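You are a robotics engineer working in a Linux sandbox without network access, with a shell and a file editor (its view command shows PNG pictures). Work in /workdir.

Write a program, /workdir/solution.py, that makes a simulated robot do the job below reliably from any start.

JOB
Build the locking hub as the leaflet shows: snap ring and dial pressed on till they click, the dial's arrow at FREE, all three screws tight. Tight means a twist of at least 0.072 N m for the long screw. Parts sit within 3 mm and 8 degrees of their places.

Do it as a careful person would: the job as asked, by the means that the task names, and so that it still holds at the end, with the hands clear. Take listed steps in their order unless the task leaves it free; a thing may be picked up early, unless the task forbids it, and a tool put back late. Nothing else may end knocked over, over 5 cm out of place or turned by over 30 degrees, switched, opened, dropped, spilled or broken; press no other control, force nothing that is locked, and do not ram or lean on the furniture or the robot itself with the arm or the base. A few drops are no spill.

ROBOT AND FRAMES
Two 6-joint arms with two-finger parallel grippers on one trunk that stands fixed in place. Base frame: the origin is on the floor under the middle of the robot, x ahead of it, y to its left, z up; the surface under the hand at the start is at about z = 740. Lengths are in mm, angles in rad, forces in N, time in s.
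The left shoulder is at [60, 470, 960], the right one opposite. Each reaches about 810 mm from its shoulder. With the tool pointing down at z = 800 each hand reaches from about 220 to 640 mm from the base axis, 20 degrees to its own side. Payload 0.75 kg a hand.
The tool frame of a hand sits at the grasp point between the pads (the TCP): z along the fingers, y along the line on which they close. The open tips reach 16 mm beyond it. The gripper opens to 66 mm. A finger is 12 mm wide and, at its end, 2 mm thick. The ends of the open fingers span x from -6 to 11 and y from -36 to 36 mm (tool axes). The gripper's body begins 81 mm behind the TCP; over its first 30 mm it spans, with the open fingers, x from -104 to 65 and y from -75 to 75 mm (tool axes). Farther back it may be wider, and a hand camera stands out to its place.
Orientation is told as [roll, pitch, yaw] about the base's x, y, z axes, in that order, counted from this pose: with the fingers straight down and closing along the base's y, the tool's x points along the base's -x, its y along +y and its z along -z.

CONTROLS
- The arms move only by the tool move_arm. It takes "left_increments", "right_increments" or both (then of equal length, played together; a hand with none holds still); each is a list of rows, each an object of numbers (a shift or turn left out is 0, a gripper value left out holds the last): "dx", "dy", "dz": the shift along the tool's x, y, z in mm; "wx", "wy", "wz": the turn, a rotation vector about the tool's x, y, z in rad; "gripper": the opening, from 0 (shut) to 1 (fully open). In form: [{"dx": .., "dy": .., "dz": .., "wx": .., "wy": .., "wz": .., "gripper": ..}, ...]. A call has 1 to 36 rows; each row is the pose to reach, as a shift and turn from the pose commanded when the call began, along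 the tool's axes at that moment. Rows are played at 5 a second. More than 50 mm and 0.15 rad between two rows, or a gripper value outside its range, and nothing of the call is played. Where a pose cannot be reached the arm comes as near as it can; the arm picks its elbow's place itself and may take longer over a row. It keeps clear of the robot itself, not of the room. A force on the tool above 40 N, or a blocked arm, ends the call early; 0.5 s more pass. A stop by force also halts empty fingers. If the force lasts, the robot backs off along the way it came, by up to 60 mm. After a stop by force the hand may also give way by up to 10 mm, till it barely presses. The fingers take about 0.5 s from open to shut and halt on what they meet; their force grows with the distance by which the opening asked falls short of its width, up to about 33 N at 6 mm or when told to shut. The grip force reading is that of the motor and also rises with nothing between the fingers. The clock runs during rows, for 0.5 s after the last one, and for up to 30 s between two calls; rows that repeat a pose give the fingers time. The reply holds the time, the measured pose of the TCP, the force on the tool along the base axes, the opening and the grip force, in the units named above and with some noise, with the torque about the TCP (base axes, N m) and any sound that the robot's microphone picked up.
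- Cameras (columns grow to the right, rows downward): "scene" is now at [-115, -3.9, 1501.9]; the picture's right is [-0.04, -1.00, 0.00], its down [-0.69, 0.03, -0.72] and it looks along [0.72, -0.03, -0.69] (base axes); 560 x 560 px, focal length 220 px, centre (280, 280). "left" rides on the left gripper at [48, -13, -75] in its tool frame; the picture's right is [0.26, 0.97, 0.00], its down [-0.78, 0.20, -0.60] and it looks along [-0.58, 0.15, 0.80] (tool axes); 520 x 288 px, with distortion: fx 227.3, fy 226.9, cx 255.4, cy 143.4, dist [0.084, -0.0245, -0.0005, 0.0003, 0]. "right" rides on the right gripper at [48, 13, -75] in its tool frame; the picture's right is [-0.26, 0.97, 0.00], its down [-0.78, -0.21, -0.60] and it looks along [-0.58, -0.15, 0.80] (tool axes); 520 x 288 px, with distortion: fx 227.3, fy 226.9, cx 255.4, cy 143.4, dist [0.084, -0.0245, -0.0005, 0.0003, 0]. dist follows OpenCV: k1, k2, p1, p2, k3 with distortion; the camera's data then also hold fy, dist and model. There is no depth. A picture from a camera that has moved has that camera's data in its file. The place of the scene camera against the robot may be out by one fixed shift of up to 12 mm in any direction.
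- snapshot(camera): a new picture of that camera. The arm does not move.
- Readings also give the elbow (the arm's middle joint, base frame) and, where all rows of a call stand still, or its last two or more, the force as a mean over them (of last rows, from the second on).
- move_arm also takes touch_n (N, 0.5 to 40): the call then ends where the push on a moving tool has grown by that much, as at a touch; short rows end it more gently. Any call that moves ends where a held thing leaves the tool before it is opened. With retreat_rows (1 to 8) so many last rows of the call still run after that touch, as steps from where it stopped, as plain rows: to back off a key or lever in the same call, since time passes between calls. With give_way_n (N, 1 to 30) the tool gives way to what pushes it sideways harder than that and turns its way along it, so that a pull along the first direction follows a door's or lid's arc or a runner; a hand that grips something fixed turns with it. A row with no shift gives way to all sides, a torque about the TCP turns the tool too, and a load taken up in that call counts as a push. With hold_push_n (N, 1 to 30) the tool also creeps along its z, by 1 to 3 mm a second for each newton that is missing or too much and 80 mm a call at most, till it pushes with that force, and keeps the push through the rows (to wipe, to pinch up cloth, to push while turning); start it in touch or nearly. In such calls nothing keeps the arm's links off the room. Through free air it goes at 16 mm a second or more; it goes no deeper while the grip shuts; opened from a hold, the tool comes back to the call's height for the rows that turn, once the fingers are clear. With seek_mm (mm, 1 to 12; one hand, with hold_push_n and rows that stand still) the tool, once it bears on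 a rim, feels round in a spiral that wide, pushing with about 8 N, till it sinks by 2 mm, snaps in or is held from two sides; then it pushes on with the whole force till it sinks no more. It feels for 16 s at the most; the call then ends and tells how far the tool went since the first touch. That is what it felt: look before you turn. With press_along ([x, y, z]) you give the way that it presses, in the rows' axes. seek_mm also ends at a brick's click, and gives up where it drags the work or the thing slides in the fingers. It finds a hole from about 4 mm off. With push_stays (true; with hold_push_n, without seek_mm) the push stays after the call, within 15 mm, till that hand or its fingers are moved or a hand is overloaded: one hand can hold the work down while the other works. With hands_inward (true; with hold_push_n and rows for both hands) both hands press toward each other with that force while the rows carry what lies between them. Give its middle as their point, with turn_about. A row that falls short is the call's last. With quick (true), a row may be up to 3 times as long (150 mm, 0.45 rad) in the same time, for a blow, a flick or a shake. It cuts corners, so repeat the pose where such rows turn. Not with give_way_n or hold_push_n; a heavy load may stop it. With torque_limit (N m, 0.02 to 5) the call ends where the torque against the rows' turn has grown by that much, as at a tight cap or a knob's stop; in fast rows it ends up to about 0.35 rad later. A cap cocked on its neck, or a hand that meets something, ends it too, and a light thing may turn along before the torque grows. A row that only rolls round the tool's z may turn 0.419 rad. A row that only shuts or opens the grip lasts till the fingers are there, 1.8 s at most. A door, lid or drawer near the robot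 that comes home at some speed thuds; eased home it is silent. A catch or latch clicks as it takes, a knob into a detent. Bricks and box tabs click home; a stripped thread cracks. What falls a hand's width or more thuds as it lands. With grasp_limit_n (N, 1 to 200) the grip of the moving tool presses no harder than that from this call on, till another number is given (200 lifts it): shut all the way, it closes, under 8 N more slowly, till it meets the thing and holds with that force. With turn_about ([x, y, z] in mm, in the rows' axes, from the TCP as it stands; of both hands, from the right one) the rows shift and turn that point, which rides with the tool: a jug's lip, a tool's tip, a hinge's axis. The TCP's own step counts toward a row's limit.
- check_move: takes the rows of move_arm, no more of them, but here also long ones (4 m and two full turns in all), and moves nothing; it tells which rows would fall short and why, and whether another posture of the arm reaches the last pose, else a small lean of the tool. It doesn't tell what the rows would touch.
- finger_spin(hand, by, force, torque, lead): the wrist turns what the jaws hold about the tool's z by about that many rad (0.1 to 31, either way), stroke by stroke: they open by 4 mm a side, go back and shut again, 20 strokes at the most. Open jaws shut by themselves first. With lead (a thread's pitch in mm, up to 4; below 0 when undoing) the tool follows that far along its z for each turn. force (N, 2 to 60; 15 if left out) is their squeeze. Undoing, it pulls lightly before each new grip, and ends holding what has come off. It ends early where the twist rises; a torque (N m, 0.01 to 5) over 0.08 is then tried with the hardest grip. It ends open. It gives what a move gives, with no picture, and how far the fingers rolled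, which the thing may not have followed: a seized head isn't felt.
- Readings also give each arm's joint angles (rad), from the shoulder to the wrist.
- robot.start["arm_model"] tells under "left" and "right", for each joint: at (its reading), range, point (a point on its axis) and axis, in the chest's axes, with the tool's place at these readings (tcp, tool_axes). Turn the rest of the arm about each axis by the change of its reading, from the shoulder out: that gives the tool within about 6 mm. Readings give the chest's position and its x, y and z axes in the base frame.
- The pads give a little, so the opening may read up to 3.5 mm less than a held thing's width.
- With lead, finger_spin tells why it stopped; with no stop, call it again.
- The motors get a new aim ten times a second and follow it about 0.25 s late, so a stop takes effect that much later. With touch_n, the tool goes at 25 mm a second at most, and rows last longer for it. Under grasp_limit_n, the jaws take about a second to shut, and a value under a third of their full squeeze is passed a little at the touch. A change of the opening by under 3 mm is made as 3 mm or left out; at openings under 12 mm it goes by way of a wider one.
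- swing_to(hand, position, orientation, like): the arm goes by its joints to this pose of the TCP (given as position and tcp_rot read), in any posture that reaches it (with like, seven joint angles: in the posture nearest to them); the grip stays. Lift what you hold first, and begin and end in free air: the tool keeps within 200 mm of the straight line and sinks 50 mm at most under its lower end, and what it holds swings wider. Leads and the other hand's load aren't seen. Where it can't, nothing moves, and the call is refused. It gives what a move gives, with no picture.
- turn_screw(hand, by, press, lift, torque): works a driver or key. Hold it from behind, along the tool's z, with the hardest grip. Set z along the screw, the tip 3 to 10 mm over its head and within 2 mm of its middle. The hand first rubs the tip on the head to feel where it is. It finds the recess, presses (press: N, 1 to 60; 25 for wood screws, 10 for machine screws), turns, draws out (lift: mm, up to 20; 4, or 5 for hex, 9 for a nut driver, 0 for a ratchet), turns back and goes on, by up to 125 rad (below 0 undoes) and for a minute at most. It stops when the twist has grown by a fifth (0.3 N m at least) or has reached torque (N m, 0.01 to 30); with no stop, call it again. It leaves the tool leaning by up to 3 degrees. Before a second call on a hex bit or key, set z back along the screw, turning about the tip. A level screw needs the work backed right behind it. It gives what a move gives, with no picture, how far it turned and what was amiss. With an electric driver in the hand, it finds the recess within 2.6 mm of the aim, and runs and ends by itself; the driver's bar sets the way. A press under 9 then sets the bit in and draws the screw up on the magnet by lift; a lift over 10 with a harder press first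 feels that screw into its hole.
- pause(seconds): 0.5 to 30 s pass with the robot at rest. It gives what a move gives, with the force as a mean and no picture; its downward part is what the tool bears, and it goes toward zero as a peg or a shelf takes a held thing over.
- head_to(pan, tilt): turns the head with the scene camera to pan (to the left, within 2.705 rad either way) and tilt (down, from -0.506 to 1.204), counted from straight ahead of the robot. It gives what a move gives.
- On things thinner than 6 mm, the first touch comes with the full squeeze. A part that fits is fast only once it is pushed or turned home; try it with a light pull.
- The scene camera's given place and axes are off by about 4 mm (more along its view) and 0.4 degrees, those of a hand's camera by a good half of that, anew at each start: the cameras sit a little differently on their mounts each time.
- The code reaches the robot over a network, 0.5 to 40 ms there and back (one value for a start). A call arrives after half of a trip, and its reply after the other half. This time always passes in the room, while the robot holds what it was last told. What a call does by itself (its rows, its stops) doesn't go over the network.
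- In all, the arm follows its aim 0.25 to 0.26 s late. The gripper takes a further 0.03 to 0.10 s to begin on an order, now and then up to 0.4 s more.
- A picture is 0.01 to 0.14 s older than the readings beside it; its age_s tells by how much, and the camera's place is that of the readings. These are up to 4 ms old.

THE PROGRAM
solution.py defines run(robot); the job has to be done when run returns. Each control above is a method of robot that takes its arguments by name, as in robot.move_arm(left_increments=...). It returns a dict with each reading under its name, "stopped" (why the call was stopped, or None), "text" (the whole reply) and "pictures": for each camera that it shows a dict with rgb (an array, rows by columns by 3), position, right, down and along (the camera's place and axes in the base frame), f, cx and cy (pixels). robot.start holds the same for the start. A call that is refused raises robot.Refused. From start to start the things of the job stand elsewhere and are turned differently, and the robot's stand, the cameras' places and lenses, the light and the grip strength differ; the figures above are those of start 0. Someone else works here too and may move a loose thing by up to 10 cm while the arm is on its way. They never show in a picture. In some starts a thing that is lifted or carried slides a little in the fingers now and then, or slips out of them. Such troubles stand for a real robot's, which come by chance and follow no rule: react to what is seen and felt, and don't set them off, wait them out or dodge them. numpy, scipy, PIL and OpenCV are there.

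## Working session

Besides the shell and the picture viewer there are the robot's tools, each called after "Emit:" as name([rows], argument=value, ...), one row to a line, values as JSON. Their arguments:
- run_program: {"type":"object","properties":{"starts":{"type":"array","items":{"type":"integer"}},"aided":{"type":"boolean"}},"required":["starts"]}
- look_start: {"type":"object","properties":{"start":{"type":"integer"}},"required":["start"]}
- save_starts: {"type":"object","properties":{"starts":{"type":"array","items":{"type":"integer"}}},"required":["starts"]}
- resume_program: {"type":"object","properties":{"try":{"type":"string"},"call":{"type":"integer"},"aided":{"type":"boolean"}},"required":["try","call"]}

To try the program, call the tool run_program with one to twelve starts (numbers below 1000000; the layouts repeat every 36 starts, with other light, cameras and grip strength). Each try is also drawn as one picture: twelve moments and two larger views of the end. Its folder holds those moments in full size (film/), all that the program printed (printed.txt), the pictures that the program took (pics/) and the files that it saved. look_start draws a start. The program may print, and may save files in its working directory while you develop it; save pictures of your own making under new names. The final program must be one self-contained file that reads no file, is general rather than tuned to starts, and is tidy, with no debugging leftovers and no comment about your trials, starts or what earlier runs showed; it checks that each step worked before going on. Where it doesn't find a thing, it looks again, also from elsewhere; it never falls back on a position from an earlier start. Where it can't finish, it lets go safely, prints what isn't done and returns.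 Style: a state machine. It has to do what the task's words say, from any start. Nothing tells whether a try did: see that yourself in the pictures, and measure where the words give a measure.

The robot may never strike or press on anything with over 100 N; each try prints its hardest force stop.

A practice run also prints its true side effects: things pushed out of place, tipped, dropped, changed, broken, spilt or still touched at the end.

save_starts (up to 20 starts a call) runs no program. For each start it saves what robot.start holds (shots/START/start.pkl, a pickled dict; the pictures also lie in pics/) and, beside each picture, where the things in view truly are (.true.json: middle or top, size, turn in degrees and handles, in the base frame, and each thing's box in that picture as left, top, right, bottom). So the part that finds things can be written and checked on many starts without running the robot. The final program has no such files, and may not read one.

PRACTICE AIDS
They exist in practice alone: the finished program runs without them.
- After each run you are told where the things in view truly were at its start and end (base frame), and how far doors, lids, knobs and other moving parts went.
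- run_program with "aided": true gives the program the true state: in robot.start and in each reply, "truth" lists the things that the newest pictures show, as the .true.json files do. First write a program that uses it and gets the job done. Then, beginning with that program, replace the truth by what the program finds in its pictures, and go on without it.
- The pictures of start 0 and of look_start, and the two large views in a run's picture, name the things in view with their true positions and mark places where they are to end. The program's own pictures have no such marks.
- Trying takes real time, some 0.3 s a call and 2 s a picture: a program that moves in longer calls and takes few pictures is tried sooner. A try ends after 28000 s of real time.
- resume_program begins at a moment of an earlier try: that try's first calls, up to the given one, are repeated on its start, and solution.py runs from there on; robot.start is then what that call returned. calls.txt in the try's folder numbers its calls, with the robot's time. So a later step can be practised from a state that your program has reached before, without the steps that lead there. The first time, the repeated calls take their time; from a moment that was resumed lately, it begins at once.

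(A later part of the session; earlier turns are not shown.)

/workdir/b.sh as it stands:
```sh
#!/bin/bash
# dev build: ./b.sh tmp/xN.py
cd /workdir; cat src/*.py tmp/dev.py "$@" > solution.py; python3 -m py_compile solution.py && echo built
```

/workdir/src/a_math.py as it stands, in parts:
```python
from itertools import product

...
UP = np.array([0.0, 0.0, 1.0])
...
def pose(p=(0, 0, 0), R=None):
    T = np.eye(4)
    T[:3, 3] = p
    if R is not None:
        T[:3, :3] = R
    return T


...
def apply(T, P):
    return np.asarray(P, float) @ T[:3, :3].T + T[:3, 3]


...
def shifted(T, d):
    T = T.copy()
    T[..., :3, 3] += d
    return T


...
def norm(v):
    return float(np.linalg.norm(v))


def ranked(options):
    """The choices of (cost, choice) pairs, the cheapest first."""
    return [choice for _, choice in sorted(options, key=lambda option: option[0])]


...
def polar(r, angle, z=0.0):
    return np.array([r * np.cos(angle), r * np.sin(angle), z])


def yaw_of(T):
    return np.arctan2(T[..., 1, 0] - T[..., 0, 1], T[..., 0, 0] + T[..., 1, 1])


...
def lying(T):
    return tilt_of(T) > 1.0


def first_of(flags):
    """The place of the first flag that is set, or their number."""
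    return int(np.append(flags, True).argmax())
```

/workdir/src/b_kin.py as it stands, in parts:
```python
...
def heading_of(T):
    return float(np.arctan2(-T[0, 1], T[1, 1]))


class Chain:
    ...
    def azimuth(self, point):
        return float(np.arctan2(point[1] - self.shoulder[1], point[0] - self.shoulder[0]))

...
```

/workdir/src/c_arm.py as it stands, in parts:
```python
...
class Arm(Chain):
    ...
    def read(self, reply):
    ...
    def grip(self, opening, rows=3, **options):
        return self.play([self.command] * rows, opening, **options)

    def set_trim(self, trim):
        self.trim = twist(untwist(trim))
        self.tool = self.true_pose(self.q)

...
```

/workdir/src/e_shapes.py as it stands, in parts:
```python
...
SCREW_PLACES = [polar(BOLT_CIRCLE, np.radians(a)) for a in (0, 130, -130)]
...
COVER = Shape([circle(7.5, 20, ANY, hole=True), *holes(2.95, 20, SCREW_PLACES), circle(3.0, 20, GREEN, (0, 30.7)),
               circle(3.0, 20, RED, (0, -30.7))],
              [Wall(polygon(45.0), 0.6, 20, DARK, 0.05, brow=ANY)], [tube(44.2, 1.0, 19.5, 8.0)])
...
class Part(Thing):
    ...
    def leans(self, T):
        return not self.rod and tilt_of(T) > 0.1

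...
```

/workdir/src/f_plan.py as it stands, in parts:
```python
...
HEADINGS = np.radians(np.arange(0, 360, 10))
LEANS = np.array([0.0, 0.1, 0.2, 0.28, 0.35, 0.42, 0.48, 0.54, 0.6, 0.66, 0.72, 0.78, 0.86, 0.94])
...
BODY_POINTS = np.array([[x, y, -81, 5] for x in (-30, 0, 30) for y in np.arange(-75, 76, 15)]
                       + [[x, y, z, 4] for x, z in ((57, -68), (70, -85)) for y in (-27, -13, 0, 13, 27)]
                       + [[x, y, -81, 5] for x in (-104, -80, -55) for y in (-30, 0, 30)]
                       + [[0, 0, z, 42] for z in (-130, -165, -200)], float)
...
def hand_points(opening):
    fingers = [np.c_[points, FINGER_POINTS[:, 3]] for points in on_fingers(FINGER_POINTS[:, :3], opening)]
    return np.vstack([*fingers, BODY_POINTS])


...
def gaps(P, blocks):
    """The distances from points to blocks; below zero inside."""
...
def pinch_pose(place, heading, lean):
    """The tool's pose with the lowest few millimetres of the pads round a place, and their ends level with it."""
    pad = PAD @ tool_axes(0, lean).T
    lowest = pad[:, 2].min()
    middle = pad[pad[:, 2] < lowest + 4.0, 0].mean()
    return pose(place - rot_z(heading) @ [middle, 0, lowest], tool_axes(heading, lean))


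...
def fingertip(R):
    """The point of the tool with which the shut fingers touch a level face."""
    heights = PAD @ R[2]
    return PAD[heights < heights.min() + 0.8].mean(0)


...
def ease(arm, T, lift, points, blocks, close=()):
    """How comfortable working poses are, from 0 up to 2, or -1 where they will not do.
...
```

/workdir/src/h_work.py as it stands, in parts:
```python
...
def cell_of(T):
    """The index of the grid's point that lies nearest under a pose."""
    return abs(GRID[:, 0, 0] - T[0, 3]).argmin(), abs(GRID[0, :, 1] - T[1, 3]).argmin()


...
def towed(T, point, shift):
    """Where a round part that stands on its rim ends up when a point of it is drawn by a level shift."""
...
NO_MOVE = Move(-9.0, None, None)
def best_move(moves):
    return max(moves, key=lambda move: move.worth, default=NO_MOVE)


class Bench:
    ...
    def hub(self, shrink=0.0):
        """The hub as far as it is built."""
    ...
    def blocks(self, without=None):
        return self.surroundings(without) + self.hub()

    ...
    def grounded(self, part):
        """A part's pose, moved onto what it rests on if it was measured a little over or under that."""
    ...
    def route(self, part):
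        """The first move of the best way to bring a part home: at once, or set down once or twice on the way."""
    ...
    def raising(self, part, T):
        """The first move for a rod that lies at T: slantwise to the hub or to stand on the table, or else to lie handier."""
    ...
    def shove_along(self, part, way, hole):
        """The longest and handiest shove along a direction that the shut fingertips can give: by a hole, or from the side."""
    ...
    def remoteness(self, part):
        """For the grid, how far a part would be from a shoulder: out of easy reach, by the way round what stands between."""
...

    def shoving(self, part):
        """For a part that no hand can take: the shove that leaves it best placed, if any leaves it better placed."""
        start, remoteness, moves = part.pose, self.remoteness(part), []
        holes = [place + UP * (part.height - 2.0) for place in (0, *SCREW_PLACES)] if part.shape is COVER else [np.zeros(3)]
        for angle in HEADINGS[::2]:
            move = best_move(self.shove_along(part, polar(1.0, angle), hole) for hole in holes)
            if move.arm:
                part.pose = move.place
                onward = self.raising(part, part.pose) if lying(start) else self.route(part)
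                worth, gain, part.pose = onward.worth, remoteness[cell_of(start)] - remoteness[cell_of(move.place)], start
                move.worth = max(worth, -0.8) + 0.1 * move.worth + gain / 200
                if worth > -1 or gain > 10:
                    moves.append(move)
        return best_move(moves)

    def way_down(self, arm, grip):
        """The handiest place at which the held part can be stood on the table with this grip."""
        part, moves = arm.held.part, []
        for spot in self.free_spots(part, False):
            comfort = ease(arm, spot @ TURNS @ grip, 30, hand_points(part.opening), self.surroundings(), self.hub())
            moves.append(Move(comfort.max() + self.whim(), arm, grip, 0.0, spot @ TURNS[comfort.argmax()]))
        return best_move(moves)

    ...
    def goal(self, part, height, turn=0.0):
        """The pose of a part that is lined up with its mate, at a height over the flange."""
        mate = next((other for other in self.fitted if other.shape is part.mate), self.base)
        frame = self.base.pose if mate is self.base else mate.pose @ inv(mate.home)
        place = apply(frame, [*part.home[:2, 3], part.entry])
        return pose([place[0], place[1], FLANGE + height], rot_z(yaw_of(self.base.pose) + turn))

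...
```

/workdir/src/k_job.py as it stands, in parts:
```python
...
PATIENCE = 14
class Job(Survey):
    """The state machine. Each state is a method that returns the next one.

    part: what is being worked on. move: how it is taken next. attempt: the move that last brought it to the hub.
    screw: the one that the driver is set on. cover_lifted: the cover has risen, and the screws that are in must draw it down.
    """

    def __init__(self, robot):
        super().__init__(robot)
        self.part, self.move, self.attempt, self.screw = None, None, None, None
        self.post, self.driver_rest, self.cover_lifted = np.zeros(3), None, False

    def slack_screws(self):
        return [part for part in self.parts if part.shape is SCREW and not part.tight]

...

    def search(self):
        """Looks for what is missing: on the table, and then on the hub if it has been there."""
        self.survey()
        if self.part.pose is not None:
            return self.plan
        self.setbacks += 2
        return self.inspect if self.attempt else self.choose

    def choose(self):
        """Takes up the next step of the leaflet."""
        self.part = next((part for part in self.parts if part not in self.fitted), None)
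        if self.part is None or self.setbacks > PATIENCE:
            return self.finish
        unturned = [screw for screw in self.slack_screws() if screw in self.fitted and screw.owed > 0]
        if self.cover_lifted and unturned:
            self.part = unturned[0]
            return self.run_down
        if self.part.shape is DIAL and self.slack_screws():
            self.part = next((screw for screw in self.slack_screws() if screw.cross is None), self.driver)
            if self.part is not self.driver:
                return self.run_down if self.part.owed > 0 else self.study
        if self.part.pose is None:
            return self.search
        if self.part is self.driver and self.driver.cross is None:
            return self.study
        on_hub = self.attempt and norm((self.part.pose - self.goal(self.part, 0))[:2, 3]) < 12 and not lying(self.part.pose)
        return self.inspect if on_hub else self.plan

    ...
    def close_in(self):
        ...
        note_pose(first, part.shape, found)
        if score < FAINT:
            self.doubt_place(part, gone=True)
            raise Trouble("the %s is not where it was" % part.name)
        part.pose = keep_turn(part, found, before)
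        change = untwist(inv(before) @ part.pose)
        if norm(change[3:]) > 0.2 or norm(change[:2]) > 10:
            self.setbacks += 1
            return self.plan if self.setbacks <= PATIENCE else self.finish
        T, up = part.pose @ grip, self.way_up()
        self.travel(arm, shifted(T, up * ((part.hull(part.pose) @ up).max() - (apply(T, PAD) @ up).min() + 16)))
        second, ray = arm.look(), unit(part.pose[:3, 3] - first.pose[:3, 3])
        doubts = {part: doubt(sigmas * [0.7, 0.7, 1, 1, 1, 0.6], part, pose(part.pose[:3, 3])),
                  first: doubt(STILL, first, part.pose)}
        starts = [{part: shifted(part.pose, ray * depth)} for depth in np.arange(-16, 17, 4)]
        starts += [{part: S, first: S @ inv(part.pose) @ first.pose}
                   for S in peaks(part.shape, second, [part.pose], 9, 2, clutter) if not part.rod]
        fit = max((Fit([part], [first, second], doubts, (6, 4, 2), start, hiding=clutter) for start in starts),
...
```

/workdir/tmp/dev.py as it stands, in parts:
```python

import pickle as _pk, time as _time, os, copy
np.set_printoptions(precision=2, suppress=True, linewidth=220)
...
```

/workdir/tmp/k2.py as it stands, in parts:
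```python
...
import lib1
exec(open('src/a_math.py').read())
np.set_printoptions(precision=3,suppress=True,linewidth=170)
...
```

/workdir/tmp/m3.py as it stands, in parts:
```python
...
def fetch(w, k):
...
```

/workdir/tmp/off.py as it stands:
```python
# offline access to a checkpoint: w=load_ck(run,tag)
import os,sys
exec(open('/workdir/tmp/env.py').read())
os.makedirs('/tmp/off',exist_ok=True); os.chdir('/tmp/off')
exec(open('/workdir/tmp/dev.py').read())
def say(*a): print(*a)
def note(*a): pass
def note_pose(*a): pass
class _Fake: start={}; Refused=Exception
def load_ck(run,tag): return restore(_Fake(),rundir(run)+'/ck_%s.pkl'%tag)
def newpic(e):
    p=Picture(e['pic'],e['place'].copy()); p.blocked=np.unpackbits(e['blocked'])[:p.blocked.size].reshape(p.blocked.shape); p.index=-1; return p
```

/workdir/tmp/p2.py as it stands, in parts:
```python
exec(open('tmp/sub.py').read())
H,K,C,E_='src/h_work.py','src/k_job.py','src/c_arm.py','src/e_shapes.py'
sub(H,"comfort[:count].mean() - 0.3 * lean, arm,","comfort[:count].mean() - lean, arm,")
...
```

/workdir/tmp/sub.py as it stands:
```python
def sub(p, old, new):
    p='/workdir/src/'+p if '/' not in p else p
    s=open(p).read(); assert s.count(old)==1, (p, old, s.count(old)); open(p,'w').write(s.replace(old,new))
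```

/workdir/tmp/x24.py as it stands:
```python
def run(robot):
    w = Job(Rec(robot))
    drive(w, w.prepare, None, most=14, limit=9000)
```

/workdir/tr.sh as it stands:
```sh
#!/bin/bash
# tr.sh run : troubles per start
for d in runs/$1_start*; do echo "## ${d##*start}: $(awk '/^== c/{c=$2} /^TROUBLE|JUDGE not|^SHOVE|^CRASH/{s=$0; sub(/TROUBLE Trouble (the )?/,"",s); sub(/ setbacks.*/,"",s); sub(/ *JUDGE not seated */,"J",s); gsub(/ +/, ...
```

```bash
cd /workdir; export OMP_NUM_THREADS=1 OPENBLAS_NUM_THREADS=1; cat > tmp/t26.py <<'EOF'
exec(open('/workdir/tmp/off.py').read())
def say(*a): pass
xs,ys=np.arange(700,539,-10),np.arange(130,-131,-10)
for run,tag in (('064_start20','c0'),('064_start20','c6'),('064_start20','c9')):
    w=load_ck(run,tag); c=w.parts[9]
    for a in w.arms: a.set_trim(np.eye(4))
    P=np.array([[x,y,758.] for x in xs for y in ys]); pts=hand_points(0.0); pts[len(pts)-len(BODY_POINTS):,3]+=4
    best=np.full(len(P),-1.0); who=np.full(len(P),'.')
    for arm,turn,lean in product(w.arms,np.arange(-0.9,0.91,0.15),(0.42,0.54,0.66,0.78,0.86,0.94,1.02,1.1)):
        T=pinch_pose(np.zeros(3),arm.azimuth(c.pose[:3,3])+turn,lean)
        E=ease(arm,shifted(np.tile(T,(len(P),1,1)),P),20,pts,w.blocks(c),w.hub())
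        who=np.where(E>best,arm.side[0] if lean>0.95 else arm.side[0].upper(),who); best=np.maximum(best,E)
    print(run,tag); print('    ',' '.join('%d'%(abs(y)//10%10) for y in ys))
    for x,r in zip(xs,who.reshape(len(xs),-1)): print(x,'',' '.join(r))
EOF
python3 tmp/t26.py
```

```text
064_start20 c0
     3 2 1 0 9 8 7 6 5 4 3 2 1 0 1 2 3 4 5 6 7 8 9 0 1 2 3
700  L L L . . . . . . . . . . . . . . . . . . . . . . . .
690  L L L L L . . . . . . . . . . . . . . . . . . . . . r
680  L L L L L . . . . . . . . . . . . . . . . . . . . . R
670  L L L L L L L . . . . . . . . . . . . r . . . . . R R
660  L L L L L L L L . . . . . . . . . . R R R r r r R R R
650  L L L L L L L . L . L . . . . . R r R R R R R R R R R
640  L L L L L L L L L L L . . . . R r R R R R R R R R R R
630  L L L L L L L L L L L L L . r r r r R R R R R R R R R
620  L L L L L L L L L L L L L r r R R R R R R R R R R R R
610  L L L L L L L L L L L L L R R r R R R R R R R R R R R
600  . . L L L L L L L L L L L R R r R R R R R R R R R R R
590  . . . . L L L L L L L L L L R R R R R R R R R R R R R
580  . . . . . L L L L L L L L L R R R R R R R R R R R R R
570  . . . . . L L L L L L L L R R R R R R R R R R R R R R
560  . . . . . . L L L L L L R L R R R R R R R R R R R R R
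550  . . . . . . L L L L L L R R L L R R R R R R R R R R R
540  . . . . . . L L L L . . R R R L L R R R R R R R R R R
064_start20 c6
     3 2 1 0 9 8 7 6 5 4 3 2 1 0 1 2 3 4 5 6 7 8 9 0 1 2 3
700  L L L . . . . . . . . . . . . . . . . . . . . . . . .
690  . L L L . . . . . . . . . . . . . . . . . . . . . . r
680  . L . L L . . . . . . . . . . . . . . . . . . . . . R
670  L L L L . . . . . . . . . . . . . . . r . . . . . R R
660  L L L L L . . . . . . . . . . . . . R R R r r r R R R
650  L L L L . . . . . . . . . . . . R r R R R R R R R R R
640  L L L L L . . . . . . . . . . R r R R R R R R R R R R
630  L L L L L L L L . L . . L . r r r r R R R R R R R R R
620  L L L L L L L L L L L L L r r R R R R R R R R R R R R
610  L L L L L L L L L L L L L R R r R R R R R R R R R R R
600  . . L L L L L L L L L L L R R r R R R R R R R R R R R
590  . . . . L L L L L L L L R r R R R R R R R R R R R R R
580  . . . . . L L L L L L L L R R R R R R R R R R R R R R
570  . . . . . L L L L L L L L R R R R R R R R R R R R R R
560  . . . . . . L L L L L L R L R R R R R R R R R R R R R
550  . . . . . . L L L L L L R R R L R R R R R R R R R R R
540  . . . . . . L L L L . . R R R L L R R R R R R R R R R
064_start20 c9
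     3 2 1 0 9 8 7 6 5 4 3 2 1 0 1 2 3 4 5 6 7 8 9 0 1 2 3
700  . . . . . . . . . . . . . . . . . . . . . . . . . . .
690  . . . . . . . . . . . . . . . . . . . . . . . . . . r
680  . . . . . . . . . . . . . . . . . . . . . . . . . . R
670  . . . . . . . . . . . . . . . . . . . r . . . . . R R
660  . . . . . . . . . . . . . . . . . . R R R r r r R R R
650  L . . . . . . . . . . . . . . . R r R R R R R R R R R
640  L . . . . . . . . . . . . . . R r R R R R R R R R R R
630  L L L . . . . . . . . . . . r r r r R R R R R R R R R
620  L . . . . . . . . . . . . r r R R R R R R R R R R R R
610  . . . . . . . . . . . r R R R r R R R R R R R R R R R
600  . . . . . . . . . . r R R R R r R R R R R R R R R R R
590  . . . . . . . L L R R R R r R R R R R R R R R R R R R
580  . . . . . . L L L L R R R R R R R R R R R R R R R R R
570  . . . . . . L L L L L R R R R R R R R R R R R R R R R
560  . . . . . . L L L L L L r R R R R R R R R R R R R R R
550  . . . . . . l L L L L L R R R R R R R R R R R R R R R
540  . . . . . . L L L L . . R R R R L R R R R R R R R R R
```

```bash
cd /workdir; export OMP_NUM_THREADS=1 OPENBLAS_NUM_THREADS=1; cat > tmp/t27.py <<'EOF'
exec(open('/workdir/tmp/off.py').read())
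import heapq
def say(*a): pass
w=load_ck(sys.argv[1],sys.argv[2]); c=w.parts[9]; TURN=float(sys.argv[3]); MARG=float(sys.argv[4])
for a in w.arms: a.set_trim(np.eye(4))
c.pose=w.grounded(c); rem=w.remoteness(c)
xs,ys=np.arange(540,720,4.),np.arange(-140,160,4.)
P=np.array([[x,y,758.] for x in xs for y in ys]); pts=hand_points(0.0); pts[len(pts)-len(BODY_POINTS):,3]+=4
cfg=list(product(w.arms,np.arange(-TURN,TURN+.01,0.15),LEANS[5::2])); t0=time.time()
F=np.array([ease(arm,shifted(np.tile(pinch_pose(np.zeros(3),arm.azimuth(c.pose[:3,3])+turn,lean),(len(P),1,1)),P),20,pts,w.blocks(c),w.hub())>=0 for arm,turn,lean in cfg]).reshape(len(cfg),len(xs),len(ys))
print('map',time.time()-t0)
holes=[place + UP * 18 for place in (0, *SCREW_PLACES)]; others=w.blocks(c)[1:]
Q=[(0,0,c.pose,[])]; seen=set(); n=0
while Q and n<3000:
    _,_,T,path=heapq.heappop(Q)
    if rem[cell_of(T)]<720: print('FOUND',n,*path,sep='\n'); break
    for h,ang in product(holes,HEADINGS[::2]):
        steps=np.outer(np.arange(0,90,4),polar(1.,ang)); tips=apply(T,h)+steps
        ok=F[:,np.clip(np.round((tips[:,0]-540)/4).astype(int),0,len(xs)-1),np.clip(np.round((tips[:,1]+140)/4).astype(int),0,len(ys)-1)]
        cnt=np.cumprod(ok,1).sum(1); k=cnt.argmax(); cnt=cnt[k]
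        if cnt<=6: continue
        track=np.array([towed(T,h,s) for s in steps[:cnt]]); rooms=gaps(track[:,:3,3],others).min(1)-45
        cnt=first_of(rooms<min(rooms[0]-2,MARG))
        if cnt<=6: continue
        S=track[cnt-1]; key=(S[0,3]//6,S[1,3]//6,yaw_of(S)//0.2)
        if key in seen: continue
        seen.add(key); n+=1
        heapq.heappush(Q,(rem[cell_of(S)]+40*len(path),n,S,path+[(cfg[k][0].side,round(cfg[k][1],2),cfg[k][2],'ang',round(np.degrees(ang)),'tip',np.round(tips[0,:2]),np.round(tips[cnt-1,:2]),'centre',np.round(S[:2,3]),round(rem[cell_of(S)]))]))
else: print('none',n)
EOF
(for a in "0.6 6" "0.9 6"; do echo $a; python3 tmp/t27.py 064_start20 c0 $a; done > /tmp/a20.txt 2>&1 &) ; for a in "0.6 0" "0.6 -4"; do echo $a; python3 tmp/t27.py 064_start20 c0 $a; done; sleep 25; cat /tmp/a20.txt
```

```text
0.6 0
map 19.77422285079956
FOUND
40
('left', np.float64(-0.45), np.float64(0.66), 'ang', 240, 'tip', array([653., 114.]), array([631.,  76.]), 'centre', array([652.,  44.]), 787)
('left', np.float64(0.45), np.float64(0.78), 'ang', 240, 'tip', array([631.,  76.]), array([601.,  24.]), 'centre', array([637.,  10.]), 755)
('left', np.float64(-0.15), np.float64(0.66), 'ang', 220, 'tip', array([602.,  23.]), array([534., -33.]), 'centre', array([571., -23.]), 681)
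0.6 -4
map 25.28847098350525
FOUND
28
('left', np.float64(-0.45), np.float64(0.66), 'ang', 240, 'tip', array([653., 114.]), array([631.,  76.]), 'centre', array([652.,  44.]), 787)
('left', np.float64(0.0), np.float64(0.78), 'ang', 220, 'tip', array([651.,  44.]), array([584., -12.]), 'centre', array([584., -12.]), 696)
0.6 6
map 20.737235069274902
FOUND
31
('left', np.float64(-0.45), np.float64(0.66), 'ang', 240, 'tip', array([653., 114.]), array([631.,  76.]), 'centre', array([652.,  44.]), 787)
('left', np.float64(0.45), np.float64(0.78), 'ang', 240, 'tip', array([631.,  76.]), array([601.,  24.]), 'centre', array([637.,  10.]), 755)
('left', np.float64(-0.15), np.float64(0.66), 'ang', 220, 'tip', array([602.,  23.]), array([537., -31.]), 'centre', array([574., -21.]), 684)
0.9 6
map 29.21496868133545
FOUND
31
('left', np.float64(-0.45), np.float64(0.66), 'ang', 240, 'tip', array([653., 114.]), array([631.,  76.]), 'centre', array([652.,  44.]), 787)
('left', np.float64(0.45), np.float64(0.78), 'ang', 240, 'tip', array([631.,  76.]), array([601.,  24.]), 'centre', array([637.,  10.]), 755)
('left', np.float64(-0.15), np.float64(0.66), 'ang', 220, 'tip', array([602.,  23.]), array([537., -31.]), 'centre', array([574., -21.]), 684)
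```

```bash
cd /workdir; export OMP_NUM_THREADS=1 OPENBLAS_NUM_THREADS=1; sed -n 1,30p src/a_math.py; sed -n 95,121p src/a_math.py; cat > /tmp/e1.py <<'EOF'
exec(open('/workdir/tmp/sub.py').read())
s=open('src/h_work.py').read()
a=s.index('    def shoving(self, part):'); b=s.index('    def way_down(')
s=s[:a]+'''    def foreseen(self, part):
        """The bench as it will be when a part's turn has come."""
        bench, turn = copy(self), self.parts.index(part)
        bench.parts, bench.fitted = self.parts[turn:], list(self.fitted)
        for other in map(copy, self.parts[len(self.fitted):turn]):
            other.pose = self.goal(other, other.seat)
            bench.fitted.append(other)
        return bench

    def shoving(self, part, tries=3):
        """For a part that no hand can take: the shove that leaves it best placed, if any leaves it better placed.

        Of the best few, one is preferred after which it can be taken or shoved on.
        """
        start, remoteness, bench, moves = part.pose, self.remoteness(part), self.foreseen(part), []
        holes = [place + UP * (part.height - 2.0) for place in (0, *SCREW_PLACES)] if part.shape is COVER else [np.zeros(3)]
        for angle in HEADINGS[::2]:
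            move = best_move(self.shove_along(part, polar(1.0, angle), hole) for hole in holes)
            if move.arm:
                part.pose = move.place
                onward = bench.raising(part, part.pose) if lying(start) else bench.route(part)
                worth, gain, part.pose = onward.worth, remoteness[cell_of(start)] - remoteness[cell_of(move.place)], start
                move.worth = max(worth, -0.8) + 0.1 * move.worth + gain / 200
                if worth > -1 or gain > 10:
                    moves.append((-move.worth, (move, worth > -1)))
        for move, enough in ranked(moves)[:tries]:
            part.pose = move.place
            leads_on, part.pose = enough or self.shoving(part, 0).arm, start
            if leads_on:
                return move
        return best_move(move for _, (move, _) in moves)

'''+s[b:]
open('src/h_work.py','w').write(s)
sub('src/a_math.py','from itertools import product','from copy import copy\nfrom itertools import product')
sub('src/k_job.py','''        self.post, self.driver_rest, self.cover_lifted = np.zeros(3), None, False
''','''        self.post, self.driver_rest, self.cover_lifted, self.begun = np.zeros(3), None, False, False
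''')
sub('src/k_job.py','''    screw: the one that the driver is set on. cover_lifted: the cover has risen, and the screws that are in must draw it down.
''','''    screw: the one that the driver is set on. cover_lifted: the cover has risen, and the screws that are in must draw it down.
    begun: all is ready for the leaflet's first step.
''')
sub('src/k_job.py','''    def search(self):
''','''    def fetch(self):
        """Tows the cover nearer if it will be out of reach, while the hub is still low enough for a hand to lean over it."""
        cover = self.part = next(part for part in self.parts if part.shape is COVER)
        if cover.pose is not None and self.setbacks < 7 and not cover.leans(cover.pose):
            cover.pose = self.grounded(cover)
            if self.foreseen(cover).route(cover).worth < 0.3:
                self.move = self.shoving(cover)
                if self.move.arm:
                    say('FETCH', self.move.arm.side, 'worth %.2f' % self.move.worth, 'at', np.round(cover.pose[:3, 3]), 'lean %.2f' % np.arccos(-self.move.grip[2, 2]), 'heading', round(np.degrees(heading_of(cover.pose @ self.move.grip))), self.move.place[:2, 3], 't', round(REC.t))
                    return self.close_in
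        self.begun, self.setbacks = True, 0
        return self.choose

    def search(self):
''')
sub('src/k_job.py','''        """Takes up the next step of the leaflet."""
''','''        """Takes up the next step of the leaflet."""
        if not self.begun:
            return self.fetch
''')
sub('src/k_job.py','''            return self.plan if self.setbacks <= PATIENCE else self.finish
''','''            return self.plan if self.setbacks <= PATIENCE and self.begun else self.choose
''')
EOF
python3 /tmp/e1.py; grep -n "def ranked" -A4 src/a_math.py
cat > tmp/t28.py <<'EOF'
exec(open('/workdir/tmp/off.py').read())
import glob
def say(*a): pass
for run in sys.argv[1:]:
    try: w=load_ck(run,'c0')
    except Exception as e: print(run,'no ck'); continue
    c=w.parts[9]; w.setbacks=0; w.begun=False
    if c.pose is None: print(run,'no cover'); continue
    for a in w.arms: a.set_trim(np.eye(4))
    c.pose=w.grounded(c); r=w.foreseen(c).route(c)
    print(run,np.round(c.pose[:3,3]),'route %.2f'%r.worth,'drag'*r.dragged,'direct'*(r.place is None),flush=True)
    for k in range(6):
        t0=time.time()
        if w.fetch()!=w.close_in: break
        m=w.move; tip=apply(m.grip,fingertip((c.pose@m.grip)[:3,:3]))
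        print('   shove %.2f'%m.worth,m.arm.side,'lean %.2f'%np.arccos(-m.grip[2,2]),'head %.0f'%np.degrees(heading_of(c.pose@m.grip)),'hole r %.0f'%norm(tip[:2]),m.shift[:2],m.place[:2,3],'%.0fs'%(time.time()-t0),flush=True)
        c.pose=m.place; w.setbacks+=1
    if k: r=w.foreseen(c).route(c); print('   then route %.2f'%r.worth,'drag'*r.dragged,'direct'*(r.place is None),flush=True)
EOF
(python3 tmp/t28.py 064_start2{0,1,2,3,5,6} > /tmp/a20.txt 2>&1 &) ; python3 tmp/t28.py 064_start2{7,8,9} 064_start3{0,1}; sleep 45; cat /tmp/a20.txt
```

```text
from itertools import product

import cv2
import numpy as np
from scipy import ndimage
from scipy.optimize import least_squares
from scipy.spatial.distance import cdist
from scipy.spatial.transform import Rotation

UP = np.array([0.0, 0.0, 1.0])
TABLE = 740.0


# ---------------------------------------------------------------- geometry

def rot_x(a):
    c, s = np.cos(a), np.sin(a)
    return np.array([[1.0, 0, 0], [0, c, -s], [0, s, c]])


def rot_y(a):
    c, s = np.cos(a), np.sin(a)
    return np.array([[c, 0, s], [0, 1.0, 0], [-s, 0, c]])


def rot_z(a):
    c, s = np.cos(a), np.sin(a)
    return np.array([[c, -s, 0], [s, c, 0], [0, 0, 1.0]])


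    return [choice for _, choice in sorted(options, key=lambda option: option[0])]


def best_of(options):
    """Of (score, choice) pairs, the one that scores highest."""
    return max(options, key=lambda option: option[0], default=(0.0, None))


def polar(r, angle, z=0.0):
    return np.array([r * np.cos(angle), r * np.sin(angle), z])


def yaw_of(T):
    return np.arctan2(T[..., 1, 0] - T[..., 0, 1], T[..., 0, 0] + T[..., 1, 1])


def tilt_of(T):
    return np.arccos(np.clip(T[..., 2, 2], -1, 1))


def lying(T):
    return tilt_of(T) > 1.0


def first_of(flags):
    """The place of the first flag that is set, or their number."""
    return int(np.append(flags, True).argmax())
94:def ranked(options):
95-    """The choices of (cost, choice) pairs, the cheapest first."""
96-    return [choice for _, choice in sorted(options, key=lambda option: option[0])]
97-
98-
Traceback (most recent call last):
  File "/workdir/tmp/t28.py", line 10, in <module>
    c.pose=w.grounded(c); r=w.foreseen(c).route(c)
                            ~~~~~~~~~~^^^
  File "/workdir/src/h_work.py", line 349, in foreseen
    bench, turn = copy(self), self.parts.index(part)
                  ~~~~^^^^^^
TypeError: 'module' object is not callable. Did you mean: 'copy.copy(...)'?Traceback (most recent call last):
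  File "/workdir/tmp/t28.py", line 10, in <module>
    c.pose=w.grounded(c); r=w.foreseen(c).route(c)
                            ~~~~~~~~~~^^^
  File "/workdir/src/h_work.py", line 349, in foreseen
    bench, turn = copy(self), self.parts.index(part)
                  ~~~~^^^^^^
TypeError: 'module' object is not callable. Did you mean: 'copy.copy(...)'?
```

```bash
cd /workdir; export OMP_NUM_THREADS=1 OPENBLAS_NUM_THREADS=1; sed -i 's/import pickle as _pk, time as _time, os, copy/import pickle as _pk, time as _time, os/' tmp/dev.py; grep -n "copy" tmp/env.py; cat > /tmp/e1.py <<'EOF'
exec(open('/workdir/tmp/sub.py').read())
sub('src/k_job.py','''            if self.foreseen(cover).route(cover).worth < 0.3:
                self.move = self.shoving(cover)
                if self.move.arm:
                    say(''','''            worth = self.foreseen(cover).route(cover).worth
            self.move = self.shoving(cover) if worth < 0.3 else NO_MOVE
            if self.move.arm and self.move.worth > worth + 0.7:
                say(''')
sub('src/k_job.py','''                    return self.close_in
        self.begun''','''                return self.close_in
        self.begun''')
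EOF
python3 /tmp/e1.py
(python3 tmp/t28.py 064_start2{0,1,2,3,5,6} > /tmp/a20.txt 2>&1 &) ; python3 tmp/t28.py 064_start2{7,8,9} 064_start3{0,1}; sleep 60; cat /tmp/a20.txt
```

```text
45:    im=(im[::-1,::-1] if flip else im).copy()
57:                    y=x.copy(); y[k]+=d; v=score(y)
064_start27 [ 607. -142.  740.] route 1.86  direct
064_start28 [629.  17. 740.] route -9.00  direct
   shove -0.10 right lean 0.77 head 49 hole r 37 [-15.28 -86.66] [614.92 -69.33] 64s
   shove 1.47 right lean 0.53 head 36 hole r 38 [-18.   -31.18] [606.05 -89.33] 33s
   then route 0.99  direct
064_start29 [555.  -6. 740.] route 1.25 drag 
064_start30 [ 469. -172.  740.] route 1.94  direct
064_start31 [ 661. -129.  740.] route 0.80 drag 
064_start20 [661.  78. 740.] route -9.00  direct
   shove -0.43 left lean 0.66 head -59 hole r 37 [-22.   -38.11] [651.51  44.46] 33s
   shove -0.57 left lean 0.54 head -36 hole r 38 [-18.   -31.18] [643.74  22.68] 30s
   shove 0.78 left lean 0.78 head -29 hole r 37 [-44.   -76.21] [607.11 -22.36] 25s
   shove 2.73 right lean 0.42 head 39 hole r 38 [-67.41 -56.57] [535.85 -69.42] 46s
   then route 1.53 drag 
064_start21 [330. 100. 740.] route 2.30  direct
064_start22 [ 427. -240.  740.] route 2.30  direct
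064_start23 [382. -38. 741.] route 2.05  direct
064_start25 [ 578. -154.  740.] route 1.51  
064_start26 [615.  32. 740.] route -9.00  direct
```

```bash
cd /workdir; export OMP_NUM_THREADS=1 OPENBLAS_NUM_THREADS=1; python3 tmp/t28.py $(ls runs | grep -E '^061_') 2>&1 | tail -40; tail -5 /tmp/a20.txt
```

```text
061_start144 [ 599. -134.  740.] route 1.87  direct
061_start145 [502. -14. 740.] route 1.57  
061_start146 [565.  74. 740.] route 1.52  direct
061_start147 [ 596. -145.  740.] route 1.82  direct
061_start148 [627.   4. 740.] route -9.00  direct
   shove 1.86 right lean 0.66 head 40 hole r 37 [ 15.28 -86.66] [622.98 -63.83] 32s
   then route 1.24 drag 
061_start149 [626. -36. 740.] route 1.04 drag 
061_start150 [611. -82. 740.] route 0.86 drag 
061_start153 [ 663. -138.  740.] route 0.31 drag 
061_start155 [ 513. -359.  740.] route 2.01  
061_start161 [574. -43. 740.] route 1.35 drag 
061_start162 [ 543. -130.  740.] route 1.81  direct
061_start163 [315.  -3. 741.] route 2.15  direct
064_start23 [382. -38. 741.] route 2.05  direct
064_start25 [ 578. -154.  740.] route 1.51  
064_start26 [615.  32. 740.] route -9.00  direct
   shove 1.85 right lean 0.65 head 42 hole r 37 [ 15.28 -86.66] [615.75 -49.96] 27s
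   then route 1.22 drag 
```

```bash
cd /workdir; ./tr.sh 064 | sed 's/J\[[^]]*\];//g' | cut -c1-900
```

```text
## 20: <c0>   <c1>   <c3> two views of the drive gear do not agree in close_in; drive gear is not where it was in close_in; <c4>  <c9> no hand can take the hub cover in plan; no hand can take the hub cover in plan; no hand can take the hub cover in plan; no hand can take the hub cover in plan; no hand can take the hub cover in plan; no hand can take the hub cover in plan; no hand can take the hub cover in plan; no hand can take the hub cover in plan; no hand can take the hub cover in plan; no hand can take the hub cover in plan; no hand can take the hub cover in plan; no hand can take the hub cover in plan; no hand can take the hub cover in plan; END t 1735 real 2624 fitted 9 tight 0 troubles 15
## 21: <c0>   <c1> dowel pin is not where it was in close_in; dowel pin is not where it was in close_in; two views of the dowel pin do not agree in close_in; dowel pin is not where it was in close_in;   <c4>  <c7> hand met something on its way down in insert;  <c13> hand was stopped on its way in tighten; hand was stopped on its way in tighten; hand did not come up freely in pick; hand was stopped on its way in stow; stubby screwdriver is not where it was in close_in; END t 2967 real 5231 fitted 13 tight 0 troubles 10
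## 22: <c0>   <c1>   <c4>  <c13ttt>  END t 2221 real 5035 fitted 14 tight 3 troubles 0
## 23: <c0> dowel pin is not where it was in close_in;   <c1>   <c4>  <c6> hand was stopped on its way in set_down; <c7> clutch ring does not go in in insert; <c13ttt>  END t 2870 real 5655 fitted 14 tight 3 troubles 3
## 24: 
## 25: <c0>   <c1>   <c4>  <c13ttt>  END t 2502 real 5332 fitted 14 tight 3 troubles 0
## 26: <c0>   <c1>   <c4>  <c7> clutch ring does not go in in insert; <c9> hub cover is not where it was in close_in; <c13t> hand was stopped on its way in tighten; hand was stopped on its way in stow; <c13ttt>   END t 2760 real 5315 fitted 14 tight 3 troubles 4
## 27: <c0>   <c1>   <c4>  <c9> two views of the hub cover do not agree in close_in; hub cover is not where it was in close_in; <c13ttt>  END t 2448 real 4915 fitted 14 tight 3 troubles 2
## 28: <c0>   <c1>   <c2> bronze thrust washer has left the fingers in pick; <c3> drive gear is not where it was in close_in; drive gear is not where it was in close_in; <c4>  <c9> no hand can take the hub cover in plan; no hand can take the hub cover in plan; no hand can take the hub cover in plan; no hand can take the hub cover in plan; no hand can take the hub cover in plan; no hand can take the hub cover in plan; no hand can take the hub cover in plan; no hand can take the hub cover in plan; no hand can take the hub cover in plan; no hand can take the hub cover in plan; no hand can take the hub cover in plan; no hand can take the hub cover in plan; END t 2012 real 3298 fitted 9 tight 0 troubles 15
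## 29: <c0>   <c1>   <c3> drive gear is not where it was in close_in; drive gear is not where it was in close_in; drive gear is not where it was in close_in; drive gear is not where it was in close_in; drive gear is not where it was in close_in; drive gear is not where it was in close_in; <c4>  <c13tt> two views of the stubby screwdriver do not agree in close_in; <c13ttt>  END t 3644 real 6111 fitted 14 tight 3 troubles 7
## 30: <c0>   <c1>   <c4>  <c9> hub cover is not seen on the hub in inspect; hub cover is not seen on the hub in inspect; hub cover is not seen on the hub in inspect; hub cover is not seen on the hub in inspect; hub cover is not seen on the hub in inspect; hub cover is not seen on the hub in inspect; END t 2088 real 3246 fitted 9 tight 0 troubles 6
## 31: <c0>   hand was stopped on its way in press; hand was stopped on its way in inspect;  <c1>   <c4>  <c6> two views of the hub body do not agree in close_in; hub body is not where it was in close_in; hand was stopped on its way in insert; <c13ttt>  END t 3152 real 6118 fitted 14 tight 3 troubles 5
```

```bash
cd /workdir; rm -rf old/src_065; cp -r src old/src_065; ./b.sh tmp/x24.py; python3 -m pyflakes solution.py 2>/dev/null | head
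```

```text
built
```

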